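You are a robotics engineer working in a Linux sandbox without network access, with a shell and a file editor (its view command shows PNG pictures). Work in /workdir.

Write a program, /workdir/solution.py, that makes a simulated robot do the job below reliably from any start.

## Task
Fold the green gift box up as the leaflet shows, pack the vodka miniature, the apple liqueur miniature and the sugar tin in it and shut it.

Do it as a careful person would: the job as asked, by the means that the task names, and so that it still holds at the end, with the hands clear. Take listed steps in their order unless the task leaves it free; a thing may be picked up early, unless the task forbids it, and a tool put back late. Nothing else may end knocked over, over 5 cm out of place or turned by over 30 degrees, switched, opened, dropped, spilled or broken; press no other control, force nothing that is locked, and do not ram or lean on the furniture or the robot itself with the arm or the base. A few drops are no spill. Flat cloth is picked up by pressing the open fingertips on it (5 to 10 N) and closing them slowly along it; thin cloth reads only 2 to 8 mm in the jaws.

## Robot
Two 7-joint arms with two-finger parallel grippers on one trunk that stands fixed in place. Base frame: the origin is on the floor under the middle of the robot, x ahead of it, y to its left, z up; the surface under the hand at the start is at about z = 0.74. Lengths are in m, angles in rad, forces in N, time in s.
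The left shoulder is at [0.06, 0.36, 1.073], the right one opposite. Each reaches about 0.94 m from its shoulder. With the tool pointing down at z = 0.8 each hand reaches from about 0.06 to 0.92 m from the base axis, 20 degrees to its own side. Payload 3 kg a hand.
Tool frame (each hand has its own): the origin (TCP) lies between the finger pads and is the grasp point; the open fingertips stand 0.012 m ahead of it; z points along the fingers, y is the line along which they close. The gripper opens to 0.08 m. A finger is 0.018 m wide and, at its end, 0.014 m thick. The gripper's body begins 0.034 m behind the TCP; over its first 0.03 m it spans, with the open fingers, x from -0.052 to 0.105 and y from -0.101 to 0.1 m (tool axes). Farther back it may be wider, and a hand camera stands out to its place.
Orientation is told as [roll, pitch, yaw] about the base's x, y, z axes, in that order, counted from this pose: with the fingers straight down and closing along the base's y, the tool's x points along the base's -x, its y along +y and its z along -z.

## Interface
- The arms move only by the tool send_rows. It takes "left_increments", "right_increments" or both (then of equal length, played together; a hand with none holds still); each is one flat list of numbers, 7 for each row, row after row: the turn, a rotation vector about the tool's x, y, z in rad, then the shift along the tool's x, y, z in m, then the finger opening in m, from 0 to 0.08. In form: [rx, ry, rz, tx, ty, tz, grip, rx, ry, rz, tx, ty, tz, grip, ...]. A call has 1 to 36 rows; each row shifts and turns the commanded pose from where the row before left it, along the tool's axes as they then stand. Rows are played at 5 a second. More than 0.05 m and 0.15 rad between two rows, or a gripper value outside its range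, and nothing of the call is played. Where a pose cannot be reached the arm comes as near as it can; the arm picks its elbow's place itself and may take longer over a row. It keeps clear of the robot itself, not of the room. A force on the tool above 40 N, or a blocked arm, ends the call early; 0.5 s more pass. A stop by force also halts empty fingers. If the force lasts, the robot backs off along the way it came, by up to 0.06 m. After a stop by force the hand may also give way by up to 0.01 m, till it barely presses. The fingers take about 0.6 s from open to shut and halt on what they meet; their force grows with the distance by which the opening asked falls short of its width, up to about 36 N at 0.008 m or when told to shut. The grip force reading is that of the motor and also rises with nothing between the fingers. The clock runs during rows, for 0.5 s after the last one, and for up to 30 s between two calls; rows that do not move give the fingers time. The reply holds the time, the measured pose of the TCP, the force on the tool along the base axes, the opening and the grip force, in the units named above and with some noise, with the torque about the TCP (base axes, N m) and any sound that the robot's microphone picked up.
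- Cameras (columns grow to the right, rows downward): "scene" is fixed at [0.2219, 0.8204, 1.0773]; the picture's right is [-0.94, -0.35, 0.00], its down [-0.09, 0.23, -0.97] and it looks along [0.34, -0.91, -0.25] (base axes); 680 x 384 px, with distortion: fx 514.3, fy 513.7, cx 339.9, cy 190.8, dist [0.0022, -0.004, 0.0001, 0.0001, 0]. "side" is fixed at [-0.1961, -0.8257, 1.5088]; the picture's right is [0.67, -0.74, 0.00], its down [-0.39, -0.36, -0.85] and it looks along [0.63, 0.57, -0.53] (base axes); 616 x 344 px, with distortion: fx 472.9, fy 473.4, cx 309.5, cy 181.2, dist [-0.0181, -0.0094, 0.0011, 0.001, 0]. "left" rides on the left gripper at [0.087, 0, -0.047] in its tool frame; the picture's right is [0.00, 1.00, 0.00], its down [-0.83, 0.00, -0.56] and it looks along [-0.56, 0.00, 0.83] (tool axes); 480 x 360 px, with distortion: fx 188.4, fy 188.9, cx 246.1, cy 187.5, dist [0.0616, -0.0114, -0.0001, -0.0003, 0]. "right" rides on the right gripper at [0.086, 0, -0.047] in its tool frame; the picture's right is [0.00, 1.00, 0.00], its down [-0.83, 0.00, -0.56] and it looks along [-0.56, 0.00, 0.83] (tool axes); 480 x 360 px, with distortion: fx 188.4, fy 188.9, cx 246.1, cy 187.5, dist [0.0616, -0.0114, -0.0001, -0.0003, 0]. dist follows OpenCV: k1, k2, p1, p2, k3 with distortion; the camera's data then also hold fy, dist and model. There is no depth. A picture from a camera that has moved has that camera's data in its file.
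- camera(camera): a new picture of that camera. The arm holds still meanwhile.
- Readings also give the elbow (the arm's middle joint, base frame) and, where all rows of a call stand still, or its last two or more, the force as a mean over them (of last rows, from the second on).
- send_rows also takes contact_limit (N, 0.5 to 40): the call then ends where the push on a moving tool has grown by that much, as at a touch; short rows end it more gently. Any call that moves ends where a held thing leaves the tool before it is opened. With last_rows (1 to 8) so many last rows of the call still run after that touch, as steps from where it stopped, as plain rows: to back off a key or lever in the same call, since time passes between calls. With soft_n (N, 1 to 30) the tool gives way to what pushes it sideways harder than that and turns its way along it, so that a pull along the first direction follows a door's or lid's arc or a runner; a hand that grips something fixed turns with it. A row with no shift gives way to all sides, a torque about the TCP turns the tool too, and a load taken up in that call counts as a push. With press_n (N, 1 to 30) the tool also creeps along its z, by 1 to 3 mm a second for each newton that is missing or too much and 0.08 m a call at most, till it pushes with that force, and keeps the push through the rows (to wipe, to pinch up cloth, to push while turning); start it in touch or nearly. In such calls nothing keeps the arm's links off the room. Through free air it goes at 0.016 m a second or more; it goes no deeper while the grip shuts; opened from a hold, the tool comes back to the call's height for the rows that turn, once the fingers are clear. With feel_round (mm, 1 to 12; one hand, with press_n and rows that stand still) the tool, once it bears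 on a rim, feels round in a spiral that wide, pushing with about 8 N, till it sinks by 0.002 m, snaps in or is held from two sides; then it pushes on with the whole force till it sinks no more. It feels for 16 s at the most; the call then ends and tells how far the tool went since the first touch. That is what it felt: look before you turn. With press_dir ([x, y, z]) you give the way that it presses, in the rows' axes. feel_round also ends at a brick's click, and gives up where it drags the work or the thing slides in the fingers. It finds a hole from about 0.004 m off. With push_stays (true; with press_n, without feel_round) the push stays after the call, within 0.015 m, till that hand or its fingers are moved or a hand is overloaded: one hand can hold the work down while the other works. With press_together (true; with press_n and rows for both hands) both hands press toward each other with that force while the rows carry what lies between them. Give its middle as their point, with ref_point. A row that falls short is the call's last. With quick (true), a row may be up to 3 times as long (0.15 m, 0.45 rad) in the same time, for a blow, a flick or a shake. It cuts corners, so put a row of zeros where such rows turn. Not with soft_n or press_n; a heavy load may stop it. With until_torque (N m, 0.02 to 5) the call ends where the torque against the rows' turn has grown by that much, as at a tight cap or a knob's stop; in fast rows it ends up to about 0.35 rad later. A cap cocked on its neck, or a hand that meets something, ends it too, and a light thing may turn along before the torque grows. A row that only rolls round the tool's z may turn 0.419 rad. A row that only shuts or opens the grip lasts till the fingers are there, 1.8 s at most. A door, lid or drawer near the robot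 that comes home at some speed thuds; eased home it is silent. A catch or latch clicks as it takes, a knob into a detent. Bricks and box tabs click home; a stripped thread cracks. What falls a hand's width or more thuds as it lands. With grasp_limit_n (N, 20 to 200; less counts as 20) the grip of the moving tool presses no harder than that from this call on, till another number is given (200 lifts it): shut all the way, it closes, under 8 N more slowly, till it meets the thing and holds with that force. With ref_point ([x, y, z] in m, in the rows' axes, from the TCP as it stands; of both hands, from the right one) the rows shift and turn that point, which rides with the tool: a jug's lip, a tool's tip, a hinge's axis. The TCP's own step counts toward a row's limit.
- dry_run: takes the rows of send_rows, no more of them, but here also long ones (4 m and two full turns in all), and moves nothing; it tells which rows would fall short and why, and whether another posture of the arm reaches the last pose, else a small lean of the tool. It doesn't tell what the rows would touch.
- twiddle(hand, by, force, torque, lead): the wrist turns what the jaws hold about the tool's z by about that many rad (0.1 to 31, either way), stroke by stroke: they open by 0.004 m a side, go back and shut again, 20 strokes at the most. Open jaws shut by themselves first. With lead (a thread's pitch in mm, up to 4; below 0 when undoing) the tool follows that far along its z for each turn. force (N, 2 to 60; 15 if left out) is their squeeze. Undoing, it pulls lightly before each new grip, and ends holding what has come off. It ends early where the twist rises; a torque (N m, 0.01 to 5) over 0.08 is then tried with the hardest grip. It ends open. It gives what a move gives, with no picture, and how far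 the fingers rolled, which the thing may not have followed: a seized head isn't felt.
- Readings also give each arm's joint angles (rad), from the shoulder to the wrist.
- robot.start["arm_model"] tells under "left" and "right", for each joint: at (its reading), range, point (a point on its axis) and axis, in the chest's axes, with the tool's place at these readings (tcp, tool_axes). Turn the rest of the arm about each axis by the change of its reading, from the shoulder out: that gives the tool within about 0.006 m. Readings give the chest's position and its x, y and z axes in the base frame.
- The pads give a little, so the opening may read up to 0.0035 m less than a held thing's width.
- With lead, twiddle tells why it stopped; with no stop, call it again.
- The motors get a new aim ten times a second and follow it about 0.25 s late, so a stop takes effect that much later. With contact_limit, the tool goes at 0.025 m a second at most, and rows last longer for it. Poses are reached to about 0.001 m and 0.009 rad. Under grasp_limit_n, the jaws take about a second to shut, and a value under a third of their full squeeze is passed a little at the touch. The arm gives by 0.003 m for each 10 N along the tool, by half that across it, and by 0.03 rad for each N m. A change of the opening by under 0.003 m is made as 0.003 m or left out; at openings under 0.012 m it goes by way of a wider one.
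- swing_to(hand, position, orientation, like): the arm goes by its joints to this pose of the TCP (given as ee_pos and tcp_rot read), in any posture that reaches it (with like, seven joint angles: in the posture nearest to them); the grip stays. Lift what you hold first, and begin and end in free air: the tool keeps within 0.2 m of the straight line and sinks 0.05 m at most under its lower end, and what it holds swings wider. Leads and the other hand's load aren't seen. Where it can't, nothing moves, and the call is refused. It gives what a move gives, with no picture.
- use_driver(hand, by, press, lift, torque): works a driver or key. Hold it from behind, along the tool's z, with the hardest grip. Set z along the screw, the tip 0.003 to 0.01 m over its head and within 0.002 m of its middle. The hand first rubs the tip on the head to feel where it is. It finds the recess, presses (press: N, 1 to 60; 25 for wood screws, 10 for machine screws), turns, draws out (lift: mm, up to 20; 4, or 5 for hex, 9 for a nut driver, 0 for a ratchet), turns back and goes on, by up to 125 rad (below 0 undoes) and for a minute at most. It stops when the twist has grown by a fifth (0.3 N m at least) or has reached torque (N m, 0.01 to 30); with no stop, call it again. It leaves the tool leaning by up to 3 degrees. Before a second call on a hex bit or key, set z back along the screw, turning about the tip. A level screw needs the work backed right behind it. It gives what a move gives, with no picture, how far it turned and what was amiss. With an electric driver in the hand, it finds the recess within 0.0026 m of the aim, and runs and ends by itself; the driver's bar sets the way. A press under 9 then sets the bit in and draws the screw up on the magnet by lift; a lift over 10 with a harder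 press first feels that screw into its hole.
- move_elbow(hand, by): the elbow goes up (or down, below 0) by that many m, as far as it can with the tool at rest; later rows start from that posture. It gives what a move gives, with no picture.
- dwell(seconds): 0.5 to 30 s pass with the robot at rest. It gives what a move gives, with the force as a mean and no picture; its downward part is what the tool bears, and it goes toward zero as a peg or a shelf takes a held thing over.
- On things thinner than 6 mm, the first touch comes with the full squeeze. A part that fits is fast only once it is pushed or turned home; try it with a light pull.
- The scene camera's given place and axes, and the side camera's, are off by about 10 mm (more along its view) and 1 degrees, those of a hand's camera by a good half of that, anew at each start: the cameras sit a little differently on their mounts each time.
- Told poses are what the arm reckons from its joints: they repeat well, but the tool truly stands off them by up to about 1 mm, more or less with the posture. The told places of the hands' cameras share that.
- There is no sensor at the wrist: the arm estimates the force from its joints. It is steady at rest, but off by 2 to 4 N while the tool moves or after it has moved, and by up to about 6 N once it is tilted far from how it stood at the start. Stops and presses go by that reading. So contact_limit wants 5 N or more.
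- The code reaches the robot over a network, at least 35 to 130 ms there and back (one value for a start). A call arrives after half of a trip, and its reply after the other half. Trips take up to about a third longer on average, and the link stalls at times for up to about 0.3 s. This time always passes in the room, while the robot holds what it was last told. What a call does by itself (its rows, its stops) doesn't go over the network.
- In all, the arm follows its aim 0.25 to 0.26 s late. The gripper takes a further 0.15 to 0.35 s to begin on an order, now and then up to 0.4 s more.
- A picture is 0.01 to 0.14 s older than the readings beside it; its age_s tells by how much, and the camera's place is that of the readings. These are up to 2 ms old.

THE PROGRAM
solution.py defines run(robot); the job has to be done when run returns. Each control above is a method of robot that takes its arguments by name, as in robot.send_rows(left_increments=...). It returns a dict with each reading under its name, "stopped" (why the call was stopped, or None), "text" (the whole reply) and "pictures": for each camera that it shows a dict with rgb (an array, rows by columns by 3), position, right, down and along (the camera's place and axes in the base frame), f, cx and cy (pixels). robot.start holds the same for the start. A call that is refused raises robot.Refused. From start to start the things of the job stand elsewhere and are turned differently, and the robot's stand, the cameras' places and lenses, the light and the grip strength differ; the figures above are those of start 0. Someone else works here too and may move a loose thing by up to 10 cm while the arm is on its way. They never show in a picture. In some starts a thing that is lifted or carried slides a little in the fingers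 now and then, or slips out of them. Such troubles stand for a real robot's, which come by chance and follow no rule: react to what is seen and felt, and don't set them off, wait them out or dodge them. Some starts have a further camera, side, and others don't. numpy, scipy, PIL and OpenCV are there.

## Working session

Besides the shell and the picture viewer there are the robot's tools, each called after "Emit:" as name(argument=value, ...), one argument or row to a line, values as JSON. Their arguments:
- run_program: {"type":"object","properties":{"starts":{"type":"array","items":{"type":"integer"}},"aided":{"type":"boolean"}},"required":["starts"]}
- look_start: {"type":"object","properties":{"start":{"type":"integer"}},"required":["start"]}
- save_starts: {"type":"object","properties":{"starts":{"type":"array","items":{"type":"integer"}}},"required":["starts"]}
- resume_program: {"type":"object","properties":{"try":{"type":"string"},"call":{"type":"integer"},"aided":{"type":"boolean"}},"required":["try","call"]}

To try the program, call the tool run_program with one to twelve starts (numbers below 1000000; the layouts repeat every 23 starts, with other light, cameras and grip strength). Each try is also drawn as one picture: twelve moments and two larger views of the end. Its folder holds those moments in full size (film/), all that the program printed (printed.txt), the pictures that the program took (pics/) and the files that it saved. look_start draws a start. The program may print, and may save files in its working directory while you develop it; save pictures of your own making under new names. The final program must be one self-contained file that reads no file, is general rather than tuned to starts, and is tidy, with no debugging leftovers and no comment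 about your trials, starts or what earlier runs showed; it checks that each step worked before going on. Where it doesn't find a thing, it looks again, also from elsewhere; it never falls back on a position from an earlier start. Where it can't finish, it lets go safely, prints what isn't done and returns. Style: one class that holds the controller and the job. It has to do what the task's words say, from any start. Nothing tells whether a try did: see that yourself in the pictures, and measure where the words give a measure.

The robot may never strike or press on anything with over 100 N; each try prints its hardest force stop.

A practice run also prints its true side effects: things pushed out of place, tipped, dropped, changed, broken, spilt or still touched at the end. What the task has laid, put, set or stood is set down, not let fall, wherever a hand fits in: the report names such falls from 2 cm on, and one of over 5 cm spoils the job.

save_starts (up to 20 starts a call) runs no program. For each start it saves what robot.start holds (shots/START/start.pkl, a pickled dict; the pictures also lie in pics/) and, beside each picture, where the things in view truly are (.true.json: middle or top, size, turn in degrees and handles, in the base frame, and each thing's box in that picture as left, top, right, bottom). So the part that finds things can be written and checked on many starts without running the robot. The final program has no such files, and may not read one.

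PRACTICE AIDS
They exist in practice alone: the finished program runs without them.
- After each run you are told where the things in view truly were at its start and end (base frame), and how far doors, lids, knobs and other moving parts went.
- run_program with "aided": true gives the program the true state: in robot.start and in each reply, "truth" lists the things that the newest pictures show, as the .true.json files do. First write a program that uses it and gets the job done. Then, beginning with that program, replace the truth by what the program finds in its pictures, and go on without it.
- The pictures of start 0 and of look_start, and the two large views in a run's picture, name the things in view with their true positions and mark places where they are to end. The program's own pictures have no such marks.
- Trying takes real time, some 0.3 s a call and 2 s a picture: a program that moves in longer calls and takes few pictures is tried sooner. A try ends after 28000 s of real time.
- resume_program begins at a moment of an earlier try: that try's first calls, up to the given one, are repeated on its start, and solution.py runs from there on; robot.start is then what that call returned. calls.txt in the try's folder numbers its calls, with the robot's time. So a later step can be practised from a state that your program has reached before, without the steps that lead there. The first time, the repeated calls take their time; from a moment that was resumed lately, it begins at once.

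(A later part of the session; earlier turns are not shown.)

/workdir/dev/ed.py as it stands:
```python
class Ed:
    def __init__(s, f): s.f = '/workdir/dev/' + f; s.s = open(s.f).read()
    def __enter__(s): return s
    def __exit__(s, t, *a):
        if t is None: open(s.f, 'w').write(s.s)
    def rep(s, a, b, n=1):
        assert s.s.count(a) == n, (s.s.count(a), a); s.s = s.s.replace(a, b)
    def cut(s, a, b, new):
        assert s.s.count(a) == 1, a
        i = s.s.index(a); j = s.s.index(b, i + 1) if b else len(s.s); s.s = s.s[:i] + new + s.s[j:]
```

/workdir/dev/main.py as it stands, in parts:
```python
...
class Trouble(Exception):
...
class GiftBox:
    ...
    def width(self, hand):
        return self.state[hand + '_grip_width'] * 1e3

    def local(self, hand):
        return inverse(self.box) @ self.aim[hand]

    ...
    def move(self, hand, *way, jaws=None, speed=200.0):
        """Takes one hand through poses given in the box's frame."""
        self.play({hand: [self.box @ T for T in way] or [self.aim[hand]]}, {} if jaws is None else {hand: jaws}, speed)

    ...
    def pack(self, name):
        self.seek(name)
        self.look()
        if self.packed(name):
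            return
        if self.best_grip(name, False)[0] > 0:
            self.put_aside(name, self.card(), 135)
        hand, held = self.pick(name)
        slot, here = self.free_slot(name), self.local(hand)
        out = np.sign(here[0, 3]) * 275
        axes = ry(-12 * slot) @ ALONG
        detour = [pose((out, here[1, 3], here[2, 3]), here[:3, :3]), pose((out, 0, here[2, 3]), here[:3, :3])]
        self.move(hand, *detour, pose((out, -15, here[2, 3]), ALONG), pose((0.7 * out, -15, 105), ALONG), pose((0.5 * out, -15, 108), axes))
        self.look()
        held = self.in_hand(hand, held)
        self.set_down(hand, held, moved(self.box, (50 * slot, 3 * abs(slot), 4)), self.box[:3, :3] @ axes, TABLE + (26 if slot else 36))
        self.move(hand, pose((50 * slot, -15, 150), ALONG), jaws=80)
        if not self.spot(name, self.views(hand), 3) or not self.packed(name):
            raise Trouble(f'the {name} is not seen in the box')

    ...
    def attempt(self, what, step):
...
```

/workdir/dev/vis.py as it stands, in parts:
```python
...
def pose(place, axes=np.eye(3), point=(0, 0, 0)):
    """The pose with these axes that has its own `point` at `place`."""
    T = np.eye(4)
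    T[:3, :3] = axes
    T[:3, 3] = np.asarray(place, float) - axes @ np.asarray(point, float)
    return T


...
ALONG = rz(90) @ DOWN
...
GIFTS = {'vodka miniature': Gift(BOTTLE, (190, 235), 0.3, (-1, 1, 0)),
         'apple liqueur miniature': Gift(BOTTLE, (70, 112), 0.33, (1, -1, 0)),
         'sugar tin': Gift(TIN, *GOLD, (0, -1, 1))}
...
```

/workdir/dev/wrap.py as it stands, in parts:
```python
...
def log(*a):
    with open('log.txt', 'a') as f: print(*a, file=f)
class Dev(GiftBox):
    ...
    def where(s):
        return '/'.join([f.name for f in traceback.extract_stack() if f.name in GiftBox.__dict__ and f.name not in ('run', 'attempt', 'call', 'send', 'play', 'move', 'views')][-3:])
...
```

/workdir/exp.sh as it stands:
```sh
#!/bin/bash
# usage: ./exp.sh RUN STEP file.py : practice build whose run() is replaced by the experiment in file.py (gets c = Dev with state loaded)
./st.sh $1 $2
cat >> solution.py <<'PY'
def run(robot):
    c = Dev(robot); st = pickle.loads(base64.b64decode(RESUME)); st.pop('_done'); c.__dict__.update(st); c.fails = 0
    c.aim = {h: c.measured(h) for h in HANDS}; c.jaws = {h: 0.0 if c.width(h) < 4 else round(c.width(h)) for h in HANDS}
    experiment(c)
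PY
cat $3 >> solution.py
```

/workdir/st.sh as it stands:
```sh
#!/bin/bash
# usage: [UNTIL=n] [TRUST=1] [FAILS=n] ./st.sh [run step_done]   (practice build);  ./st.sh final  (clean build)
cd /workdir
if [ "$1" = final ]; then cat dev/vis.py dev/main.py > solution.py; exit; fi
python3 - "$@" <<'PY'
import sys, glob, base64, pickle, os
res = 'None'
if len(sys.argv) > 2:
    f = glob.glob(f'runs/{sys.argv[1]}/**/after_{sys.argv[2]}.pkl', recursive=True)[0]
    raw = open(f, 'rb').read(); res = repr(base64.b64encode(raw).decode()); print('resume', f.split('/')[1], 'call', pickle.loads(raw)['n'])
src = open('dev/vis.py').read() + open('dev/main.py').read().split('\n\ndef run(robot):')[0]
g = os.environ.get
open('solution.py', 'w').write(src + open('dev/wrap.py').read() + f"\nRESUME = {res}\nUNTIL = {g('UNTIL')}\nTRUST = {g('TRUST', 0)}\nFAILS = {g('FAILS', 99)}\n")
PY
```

View /workdir/v/m.png

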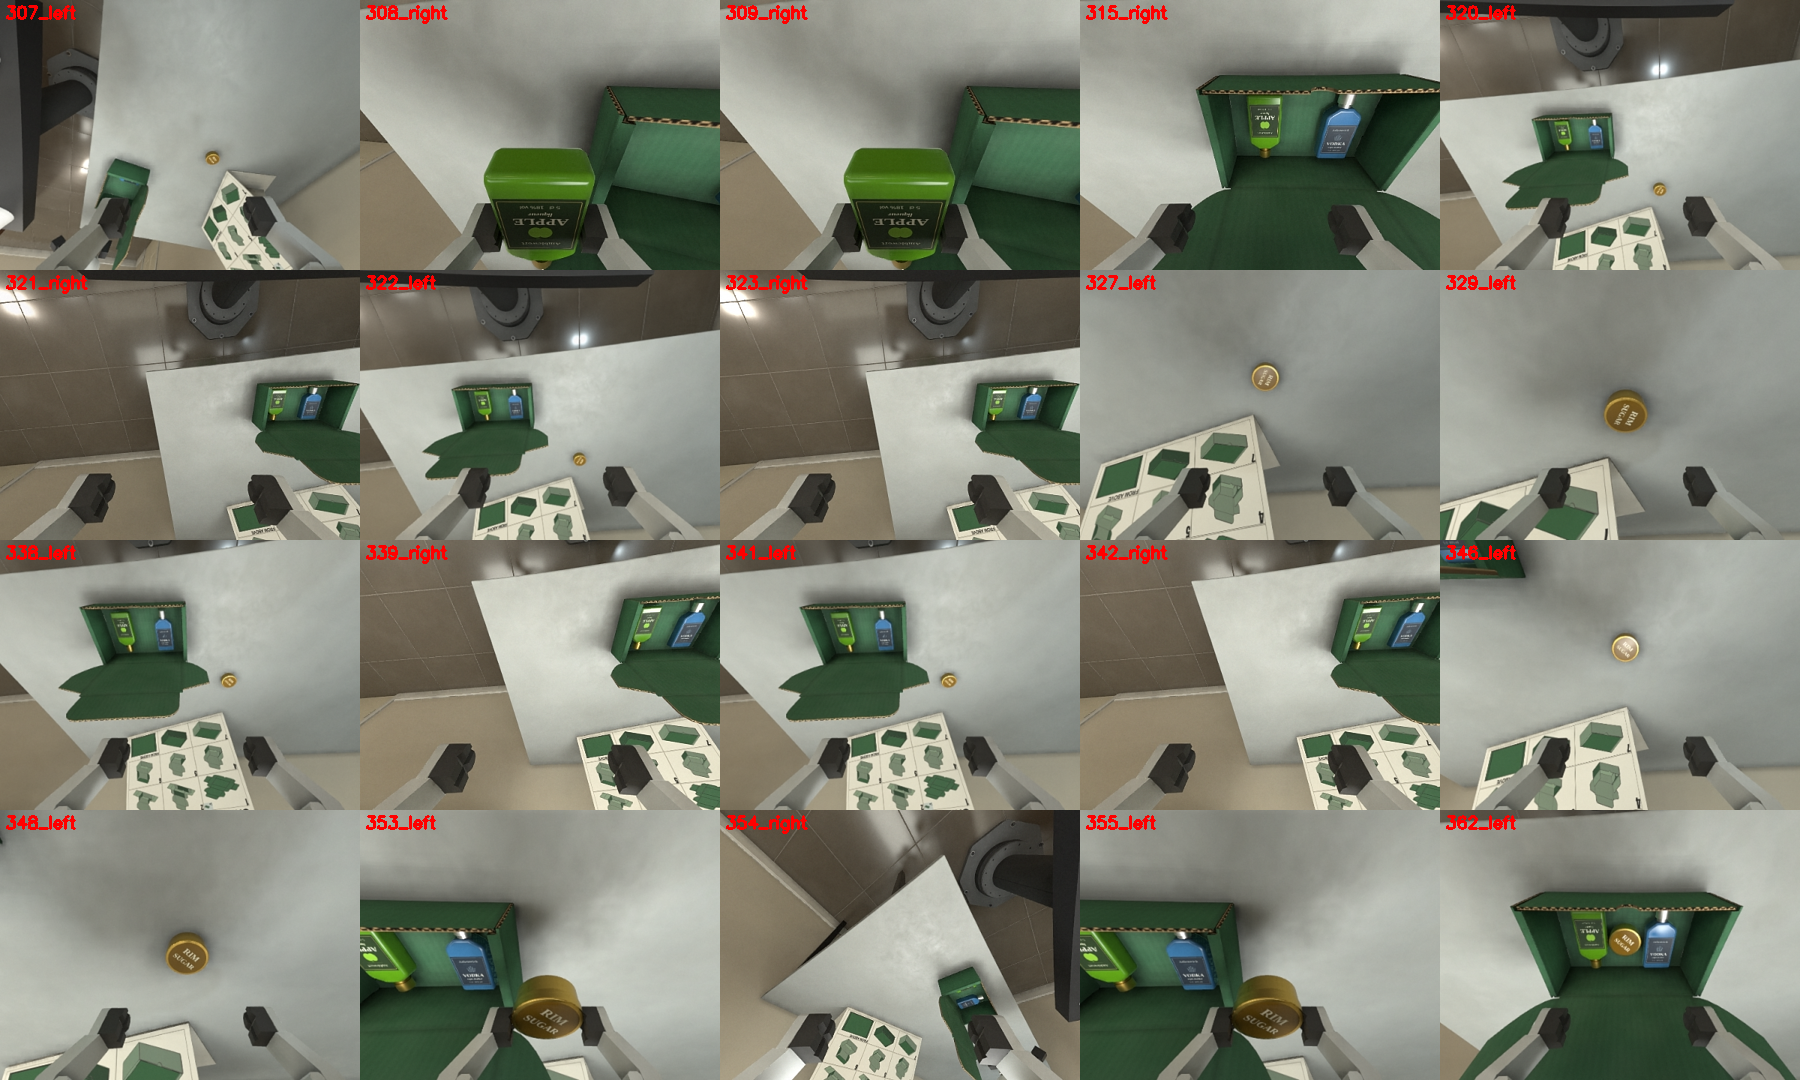

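```bash
cd /workdir/dev; python3 - <<'EOF'
from ed import Ed
with Ed('main.py') as e:
    e.rep('''pose((0.7 * out, -15, 105), ALONG), pose((0.5 * out, -15, 108), axes))''', '''pose((0.64 * out, -15, 108), axes))''')
EOF
cd ..; cat > dev/z5.py <<'EOF'
def experiment(c):
    real_in_hand = c.in_hand
    todo = {}
    def in_hand(hand, held):
        held = real_in_hand(hand, held); name = c.holding[hand]
        if name in todo and c.where().endswith('pack'):
            x = todo.pop(name)
            if x is not None:
                T = c.local(hand); c.move(hand, pose((np.sign(T[0, 3]) * x, -15 + (176 - x) / 12, T[2, 3]), T[:3, :3]))
            c.move(hand, jaws=c.width(hand) + 6)
            raise Trouble('dropped on purpose')
        return held
    c.in_hand = in_hand
    todo.update(zip(GIFTS, DROPS))
    for name in GIFTS:
        print(name, c.attempt(name, partial(c.pack, name)))
DROPS = (None, None, None)
EOF
./exp.sh 080_start219 6 dev/z5.py 2>/dev/null
```

```text
resume 080_start219 call 220
```

Emit:
resume_program(
  try="080_start219",
  call=220,
  aided=true,
)

```text
refused: call: 1 to 219 in that try
```

Emit:
resume_program(
  try="080_start219",
  call=219,
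  aided=true,
)

```text
start 219: the program ran to its end; ended at 633 s after 80 calls; force stops 0; side effects: none; picture: runs/081_start219/film.png
truly, at the start (base frame, m): green gift box middle [0.398, -0.053, 0.741], turned -109.0 degrees; vodka miniature middle [0.39, -0.343, 0.75], turned 102.0 degrees; green gift box inside top [0.401, -0.054, 0.743], turned -109.0 degrees; apple liqueur miniature middle [0.567, -0.289, 0.75], turned -26.0 degrees; sugar tin middle [0.634, 0.282, 0.749], turned -133.0 degrees; green gift box left outer wall middle [0.441, 0.075, 0.741], turned to 0.0 degrees (shut 90.0, open 0.0); green gift box left front ear middle [0.352, 0.097, 0.741], turned to -0.0 degrees (shut 90.0, open 0.0); green gift box left wall top middle [0.453, 0.108, 0.741], turned to 0.0 degrees (shut 90.0, open 0.0); green gift box right lid wing middle [0.536, -0.222, 0.741], turned to 0.0 degrees (shut 90.0, open 0.0); green gift box right back ear middle [0.443, -0.203, 0.741], turned to 0.0 degrees (shut 90.0, open 0.0); green gift box left inner wall middle [0.464, 0.14, 0.741], turned to 0.0 degrees (shut 90.0, open 0.0); green gift box left back ear middle [0.526, 0.038, 0.741], turned to 0.0 degrees (shut 90.0, open 0.0); green gift box front wall middle [0.31, -0.023, 0.741], turned to 0.0 degrees (shut 90.0, open 0.0); green gift box back wall middle [0.486, -0.083, 0.741], turned to -0.0 degrees (shut 90.0, open 0.0); green gift box right inner wall middle [0.332, -0.246, 0.741], turned to 0.0 degrees (shut 90.0, open 0.0); green gift box right wall top middle [0.343, -0.214, 0.741], turned to 0.0 degrees (shut 90.0, open 0.0)
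truly, at the end (base frame, m): green gift box middle [0.461, 0.027, 0.741], turned -90.0 degrees; vodka miniature middle [0.461, 0.077, 0.753], turned 90.0 degrees; green gift box inside top [0.465, 0.027, 0.743], turned -90.0 degrees; apple liqueur miniature middle [0.461, -0.021, 0.753], turned -90.0 degrees; sugar tin middle [0.46, 0.026, 0.752], turned -132.0 degrees; green gift box lid middle [0.524, 0.028, 0.864], turned to -0.4 degrees (shut 90.0, open 0.0); green gift box tuck flap middle [0.525, 0.028, 0.952], turned to 0.0 degrees (shut 90.0, open 0.0); green gift box front wall middle [0.399, 0.027, 0.773], turned to 90.2 degrees (shut 90.0, open 0.0); green gift box right wall top middle [0.461, -0.073, 0.805], turned to 86.9 degrees (shut 90.0, open 0.0); green gift box left wall top middle [0.46, 0.127, 0.805], turned to 88.6 degrees (shut 90.0, open 0.0); green gift box back wall middle [0.523, 0.028, 0.773], turned to 89.4 degrees (shut 90.0, open 0.0); green gift box right lid wing middle [0.525, -0.088, 0.865], turned to 0.1 degrees (shut 90.0, open 0.0); green gift box left lid wing middle [0.523, 0.143, 0.865], turned to 0.2 degrees (shut 90.0, open 0.0); green gift box right inner wall middle [0.461, -0.069, 0.774], turned to 92.5 degrees (shut 90.0, open 0.0); green gift box left inner wall middle [0.46, 0.124, 0.774], turned to 90.7 degrees (shut 90.0, open 0.0); green gift box right front ear middle [0.428, -0.073, 0.772], turned to 89.5 degrees (shut 90.0, open 0.0)
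truly, parts that move: green gift box left outer wall turns from 90 (shut) to 0 (open) degrees: 0 at the start, -7.7 to 90.4 on the way, 89.6 at the end; green gift box left front ear turns from 90 (shut) to 0 (open) degrees: -0 at the start, -30.1 to 148 on the way, 89.5 at the end; green gift box left wall top turns from 90 (shut) to 0 (open) degrees: 0 at the start, -1.8 to 99.2 on the way, 88.6 at the end; green gift box right lid wing turns from 90 (shut) to 0 (open) degrees: 0 at the start, 0 to 0.1 on the way, 0.1 at the end; green gift box right back ear turns from 90 (shut) to 0 (open) degrees: 0 at the start, 0 to 145.6 on the way, 89.5 at the end; green gift box left inner wall turns from 90 (shut) to 0 (open) degrees: 0 at the start, -1.2 to 113.3 on the way, 90.7 at the end; green gift box left back ear turns from 90 (shut) to 0 (open) degrees: 0 at the start, 0 to 148.3 on the way, 89.5 at the end; green gift box front wall turns from 90 (shut) to 0 (open) degrees: 0 at the start, 0 to 148.9 on the way, 90.2 at the end
vodka miniature True
apple liqueur miniature True
sugar tin True
```

```bash
cd /workdir; r=$(ls -d runs/* | tail -1); echo $r; grep "SPOT\|LOOK\|HELD\|heard\|stopped" $r/log.txt | cut -c1-170; python3 - <<'EOF'
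import re
ns=[int(m[1]) for l in open('/workdir/runs/080_start219/log.txt') if (m:=re.match(r'#(\d+) (?!LOOK|SPOT)',l))]
lines={int(m[1]):l for l in open('/workdir/runs/080_start219/log.txt') if (m:=re.match(r'#(\d+) (?!LOOK|SPOT)',l))}
calls=[l.split()[-1] for l in open('/workdir/runs/080_start219/calls.txt')]
for n in ns:
    kind='swing_to' if lines[n].split()[1].endswith('swing') else 'dwell' if lines[n].split()[1].endswith('wait') else 'send_rows'
    if calls[n-1]!=kind: print(n, calls[n-2:n+1], lines[n][:200]); break
EOF
```

```text
runs/081_start219
#227 SPOT vodka (array([ 390. , -343.8]), 101) (array([ 390., -343.,  750.]), 102.0, 0)
#229 LOOK pack/look 0.81 0.1s d=[ 0.2  0.3 -0.1] rt=86.9+3.1
#233 SPOT vodka (array([ 389.5, -343.8]), 103) (array([ 390., -343.,  750.]), 102.0, 0)
#235 SPOT vodka (array([ 390.8, -343.5]), 102) (array([ 390., -343.,  750.]), 102.0, 0)
#241 LOOK pack/look 0.80 0.1s d=[ 1.1  1.4 -0.2] rt=86.9+3.1
#242 HELD [ 6.  0. 18.] [ 4.   0.  19.5] [-0. -0.  0.] (array([ 7.2, -0.3,  8.1]), 12)
#248 SPOT vodka (array([463.1,  76.8]), 89) (array([461.,  77., 753.]), 90.0, 0)
#253 SPOT apple (array([ 564.6, -291.3]), -22) (array([ 567., -289.,  750.]), -26.0, 0)
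#255 LOOK pack/look 0.83 0.1s d=[-0.2  0.1  0.1] rt=86.9+3.1
#259 SPOT apple (array([ 566.7, -289.6]), -27) (array([ 567., -289.,  750.]), -26.0, 0)
#261 SPOT apple (array([ 567.1, -288.9]), -26) (array([ 567., -289.,  750.]), -26.0, 0)
#267 LOOK pack/look 0.85 0.1s d=[0.1 1.4 0.4] rt=86.9+3.1
#268 HELD [-6.  0. 18.] [-9.   0.  19.5] [ 0.  0. -0.] (array([-6. , -0.1,  7.9]), 12)
#274 SPOT apple (array([461.7, -20.7]), -90) (array([461., -21., 753.]), -89.0, 0)
#279 SPOT sugar (array([637.2, 280.6]), 0) (array([634., 282., 749.]), -133.0, 0)
#281 LOOK pack/look 0.87 0.1s d=[-0.5  0.   0.2] rt=86.9+3.1
#285 SPOT sugar (array([636.5, 281.3]), 0) (array([634., 282., 749.]), -133.0, 0)
#287 SPOT sugar (array([636.5, 281.7]), 0) (array([634., 282., 749.]), -133.0, 0)
#293 LOOK pack/look 0.86 0.1s d=[ 1.2 -1.4 -0. ] rt=86.9+3.1
#294 HELD [-0.  0. 23.] [-0.6  0.  23.1] [0.  2.8 0. ] (array([ 1.4,  0.2, 12.7]), 0)
#300 SPOT sugar (array([464.8,  26. ]), 0) (array([460.,  26., 752.]), -132.0, 0)
142 ['send_rows', 'send_rows', 'send_rows'] #142 raise_back/come_in/swing l [-290.   80.  170.] w=79.4 F=[ 1  1 -2] r [ 70. -62.  51.] w=2.8 F=[-1  1  0] 
```

```bash
cd /workdir; sed -i "s/ and c.where().endswith('pack')/ and 'aside' not in c.where()/" dev/z5.py; ./exp.sh 080_start219 6 dev/z5.py 2>/dev/null
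```

```text
resume 080_start219 call 220
```

Emit:
resume_program(
  try="080_start219",
  call=219,
  aided=true,
)

```text
start 219: the program ran to its end; ended at 894 s after 282 calls; force stops 0; side effects: mini vodka was dropped, not set down; vodka miniature was let fall 9 cm into its place; picture: runs/082_start219/film.png
truly, at the start (base frame, m): green gift box middle [0.398, -0.053, 0.741], turned -109.0 degrees; vodka miniature middle [0.39, -0.343, 0.75], turned 102.0 degrees; green gift box inside top [0.401, -0.054, 0.743], turned -109.0 degrees; apple liqueur miniature middle [0.567, -0.289, 0.75], turned -26.0 degrees; sugar tin middle [0.634, 0.282, 0.749], turned -133.0 degrees; green gift box left outer wall middle [0.441, 0.075, 0.741], turned to 0.0 degrees (shut 90.0, open 0.0); green gift box left front ear middle [0.352, 0.097, 0.741], turned to -0.0 degrees (shut 90.0, open 0.0); green gift box left wall top middle [0.453, 0.108, 0.741], turned to 0.0 degrees (shut 90.0, open 0.0); green gift box right lid wing middle [0.536, -0.222, 0.741], turned to 0.0 degrees (shut 90.0, open 0.0); green gift box right back ear middle [0.443, -0.203, 0.741], turned to 0.0 degrees (shut 90.0, open 0.0); green gift box left inner wall middle [0.464, 0.14, 0.741], turned to 0.0 degrees (shut 90.0, open 0.0); green gift box left back ear middle [0.526, 0.038, 0.741], turned to 0.0 degrees (shut 90.0, open 0.0); green gift box front wall middle [0.31, -0.023, 0.741], turned to 0.0 degrees (shut 90.0, open 0.0); green gift box back wall middle [0.486, -0.083, 0.741], turned to -0.0 degrees (shut 90.0, open 0.0); green gift box right inner wall middle [0.332, -0.246, 0.741], turned to 0.0 degrees (shut 90.0, open 0.0); green gift box right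 wall top middle [0.343, -0.214, 0.741], turned to 0.0 degrees (shut 90.0, open 0.0)
truly, at the end (base frame, m): green gift box middle [0.46, 0.027, 0.741], turned -90.0 degrees; vodka miniature middle [0.45, -0.16, 0.75], turned -61.0 degrees; green gift box inside top [0.464, 0.027, 0.743], turned -90.0 degrees; apple liqueur miniature middle [0.42, -0.215, 0.75], turned -80.0 degrees; sugar tin middle [0.444, 0.176, 0.749], turned -138.0 degrees; green gift box left lid wing middle [0.522, 0.143, 0.865], turned to 0.2 degrees (shut 90.0, open 0.0); green gift box left wall top middle [0.459, 0.127, 0.805], turned to 88.7 degrees (shut 90.0, open 0.0); green gift box left outer wall middle [0.459, 0.131, 0.773], turned to 89.6 degrees (shut 90.0, open 0.0); green gift box left inner wall middle [0.459, 0.124, 0.774], turned to 90.7 degrees (shut 90.0, open 0.0); green gift box lid middle [0.523, 0.028, 0.864], turned to -0.0 degrees (shut 90.0, open 0.0); green gift box tuck flap middle [0.524, 0.028, 0.952], turned to 0.0 degrees (shut 90.0, open 0.0); green gift box front wall middle [0.398, 0.027, 0.773], turned to 90.2 degrees (shut 90.0, open 0.0); green gift box back wall middle [0.522, 0.028, 0.773], turned to 89.4 degrees (shut 90.0, open 0.0); green gift box right wall top middle [0.46, -0.073, 0.805], turned to 87.2 degrees (shut 90.0, open 0.0); green gift box right inner wall middle [0.46, -0.069, 0.774], turned to 92.1 degrees (shut 90.0, open 0.0); green gift box right outer wall middle [0.46, -0.076, 0.773], turned to 89.6 degrees (shut 90.0, open 0.0)
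truly, parts that move: green gift box left outer wall turns from 90 (shut) to 0 (open) degrees: 0 at the start, 0 to 89.6 on the way, 89.6 at the end; green gift box left front ear turns from 90 (shut) to 0 (open) degrees: -0 at the start, -0 to 89.5 on the way, 89.5 at the end; green gift box left wall top turns from 90 (shut) to 0 (open) degrees: 0 at the start, 0 to 88.7 on the way, 88.7 at the end; green gift box right lid wing turns from 90 (shut) to 0 (open) degrees: 0 at the start, 0 to 0.1 on the way, 0.1 at the end; green gift box right back ear turns from 90 (shut) to 0 (open) degrees: 0 at the start, 0 to 89.5 on the way, 89.5 at the end; green gift box left inner wall turns from 90 (shut) to 0 (open) degrees: 0 at the start, 0 to 90.7 on the way, 90.7 at the end; green gift box left back ear turns from 90 (shut) to 0 (open) degrees: 0 at the start, 0 to 89.5 on the way, 89.5 at the end; green gift box front wall turns from 90 (shut) to 0 (open) degrees: 0 at the start, 0 to 90.2 on the way, 90.2 at the end
Could not vodka miniature: dropped on purpose
  (call 243)
Could not vodka miniature: the vodka miniature is no longer where it was
  (call 258)
Could not vodka miniature: the vodka miniature is no longer where it was
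  (call 270)
Could not vodka miniature: the vodka miniature is no longer where it was
  (call 282)
Could not vodka miniature: the vodka miniature is no longer where it was
  (call 294)
Could not vodka miniature: the vodka miniature is no longer where it was
  (call 306)
vodka miniature False
Could not apple liqueur miniature: stopped in row 6 (right hand): the held thing left the tool; the commanded pose is now the measured one
  (call 324)
Could not apple liqueur miniature: dropped on purpose
  (call 348)
Could not apple liqueur miniature: a pose was out of reach
  (call 386)
Could not apple liqueur miniature: a pose was out of reach
  (call 404)
Could not apple liqueur miniature: a pose was out of reach
  (call 421)
Could not apple liqueur miniature: a pose was out of reach
  (call 429)
apple liqueur miniature False
Could not sugar tin: a pose was out of reach
  (call 436)
Could not sugar tin: a pose was out of reach
  (call 443)
Could not sugar tin: a pose was out of reach
  (call 449)
Could not sugar tin: a pose was out of reach
  (call 455)
Could not sugar tin: dropped on purpose
  (call 481)
Could not sugar tin: the sugar tin is not between the fingers
  (call 500)
sugar tin False
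```

```bash
cd /workdir; r=$(ls -d runs/* | tail -1); echo $r; grep "SPOT\|heard\|stopped\|aside" $r/log.txt | cut -c1-150
```

```text
runs/082_start219
#227 SPOT vodka (array([ 389.8, -343.7]), 101) (array([ 390., -343.,  750.]), 102.0, 0)
#233 SPOT vodka (array([ 392.2, -343.2]), 102) (array([ 390., -343.,  750.]), 102.0, 0)
#235 SPOT vodka (array([ 391.1, -343.9]), 103) (array([ 390., -343.,  750.]), 102.0, 0)
#244 back_off/back_off/touch_down l [-419.   41.  330.] w=79.8 F=[1 0 1] r [176. -16.  38.] w=47.3 F=[ 1 -2  4] stopped in row 16 (right hand): the fo
#252 SPOT vodka (array([ 450.6, -150.6]), 120) (array([ 449., -151.,  750.]), -63.0, 180)
#257 pack/put_aside/pick l [-420.   42.  330.] w=79.8 F=[0 0 0] r [174.  -5. 205.] w=80.1 F=[-1 -1  2] 
#258 SPOT vodka (array([ 462. , -132.7]), 166) (array([ 449., -151.,  750.]), -63.0, 180)
#264 SPOT vodka (array([ 447. , -148.6]), 118) (array([ 449., -151.,  750.]), -63.0, 180)
#269 pack/put_aside/pick l [-420.   37.  330.] w=79.8 F=[1 1 0] r [173. -11. 205.] w=80.1 F=[0 0 0] 
#270 SPOT vodka (array([ 469.8, -116.2]), 173) (array([ 449., -151.,  750.]), -63.0, 180)
#276 SPOT vodka (array([ 475.8, -126.9]), 162) (array([ 449., -151.,  750.]), -63.0, 180)
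#281 pack/put_aside/pick l [-421.   40.  330.] w=79.8 F=[ 1  0 -1] r [146.  19. 205.] w=80.1 F=[ 1 -3  1] 
#282 SPOT vodka (array([ 444.8, -162.3]), -22) (array([ 449., -151.,  750.]), -63.0, 180)
#288 SPOT vodka (array([ 450.9, -151.8]), 123) (array([ 449., -151.,  750.]), -63.0, 180)
#293 pack/put_aside/pick l [-420.   41.  330.] w=79.8 F=[ 3 -1  0] r [176.  -4. 205.] w=80.1 F=[-2  1  3] 
#294 SPOT vodka (array([ 465.7, -128. ]), 159) (array([ 449., -151.,  750.]), -63.0, 180)
#300 SPOT vodka (array([ 451.3, -150.7]), 120) (array([ 449., -151.,  750.]), -63.0, 180)
#305 pack/put_aside/pick l [-420.   41.  330.] w=79.8 F=[0 1 0] r [174.  -5. 205.] w=80.1 F=[-2  0  1] 
#306 SPOT vodka (array([ 468.6, -116.9]), 176) (array([ 449., -151.,  750.]), -63.0, 180)
#312 SPOT apple (array([ 566.6, -291.2]), -27) (array([ 567., -289.,  750.]), -26.0, 0)
#318 SPOT apple (array([ 566.2, -289. ]), -27) (array([ 567., -289.,  750.]), -26.0, 0)
#320 SPOT apple (array([ 567. , -288.8]), -26) (array([ 567., -289.,  750.]), -26.0, 0)
#324 pack l [-420.   41.  330.] w=79.8 F=[1 1 0] r [275.  15.  52.] w=0.0 F=[-2  1 -1] stopped in row 6 (right hand): the held thing left the tool; th
#332 SPOT apple (array([ 554.6, -236.8]), -17) (array([ 555., -235.,  750.]), -19.0, 0)
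#338 SPOT apple (array([ 554.5, -235.3]), -20) (array([ 555., -235.,  750.]), -19.0, 0)
#340 SPOT apple (array([ 555.1, -235. ]), -19) (array([ 555., -235.,  750.]), -19.0, 0)
#349 back_off/back_off/touch_down l [-418.   42.  330.] w=79.8 F=[1 0 1] r [177. -16.  47.] w=47.6 F=[-1  0  4] stopped in row 15 (right hand): the fo
#357 SPOT apple (array([ 452.9, -156.3]), -79) (array([ 456., -164.,  770.]), -78.0, 0)
#362 pack/put_aside/pick l [-420.   38.  331.] w=79.8 F=[2 1 0] r [184. -16. 205.] w=79.8 F=[ 0 -1  1] 
#363 SPOT apple (array([ 464.9, -163. ]), -78) (array([ 456., -164.,  770.]), -78.0, 0)
#364 pack/put_aside/pick l [-420.   38.  331.] w=79.8 F=[ 2  1 -1] r [191.  -3.  95.] w=79.8 F=[-2 -1  2] 
#365 SPOT apple (array([ 470.1, -164.3]), -79) (array([ 456., -164.,  770.]), -78.0, 0)
#366 pack/put_aside/pick l [-420.   38.  331.] w=79.8 F=[ 2  1 -1] r [192.   2.  26.] w=63.7 F=[ 0 -1  3] 
#367 put_aside/pick/pinch l [-420.   38.  331.] w=79.8 F=[ 2  1 -1] r [191.   1.  28.] w=45.8 F=[-1 -1  9] 
#368 pack/put_aside/pick l [-420.   38.  331.] w=79.8 F=[ 2  1 -1] r [192.   2.  60.] w=45.8 F=[-3  1 -3] 
#369 pack/put_aside l [-420.   38.  331.] w=79.8 F=[ 2  1 -2] r [251. -38.  60.] w=45.8 F=[-2 -3  1] 
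#371 pack/put_aside/set_down l [-420.   38.  331.] w=79.8 F=[ 3  1 -2] r [248. -33.  52.] w=45.8 F=[1 0 0] 
#372 put_aside/set_down/touch_down l [-420.   38.  331.] w=79.8 F=[ 3  1 -2] r [248. -33.  26.] w=45.8 F=[ 0 -2 -1] 
#373 put_aside/set_down/let_go l [-420.   38.  331.] w=79.8 F=[ 3  1 -2] r [248. -33.  25.] w=54.6 F=[ 0 -2  0] 
#374 pack/put_aside/set_down l [-420.   38.  331.] w=79.8 F=[ 2  1 -2] r [256. -42. 123.] w=54.6 F=[-1  0 -2] 
#375 SPOT apple (array([ 420.9, -213.7]), -80) (array([ 420., -215.,  750.]), -80.0, 0)
#465 SPOT sugar (array([635.6, 279.4]), 0) (array([634., 282., 749.]), -133.0, 0)
#471 SPOT sugar (array([635.8, 280.3]), 0) (array([634., 282., 749.]), -133.0, 0)
#473 SPOT sugar (array([636.5, 282.1]), 0) (array([634., 282., 749.]), -133.0, 0)
#482 back_off/back_off/touch_down l [-175.  -15.   32.] w=50.8 F=[ 1 -1  3] r [419.  37. 330.] w=79.8 F=[-1  1  1] stopped in row 18 (left hand): the 
#490 SPOT sugar (array([445.4, 200.4]), 0) (array([444., 202., 749.]), -133.0, 0)
#495 pack/put_aside/pick l [-173.  -14.  210.] w=79.8 F=[ 2 -1  1] r [420.  38. 330.] w=79.8 F=[-1  0  0] 
#496 SPOT sugar False (array([444., 202., 749.]), -133.0, 0)
#497 pack/put_aside/pick l [-173.  -13.   99.] w=79.8 F=[ 1 -2  0] r [420.  38. 330.] w=79.8 F=[-1  1  0] 
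#498 SPOT sugar (array([446., 202.]), 0) (array([444., 202., 749.]), -133.0, 0)
#499 pack/put_aside/pick l [-175.  -13.   30.] w=64.0 F=[2 0 0] r [420.  38. 330.] w=79.8 F=[-1  1  1] 
#500 put_aside/pick/pinch l [-175.  -13.   31.] w=0.0 F=[2 0 3] r [420.  38. 330.] w=79.8 F=[-2  1  0] 
```

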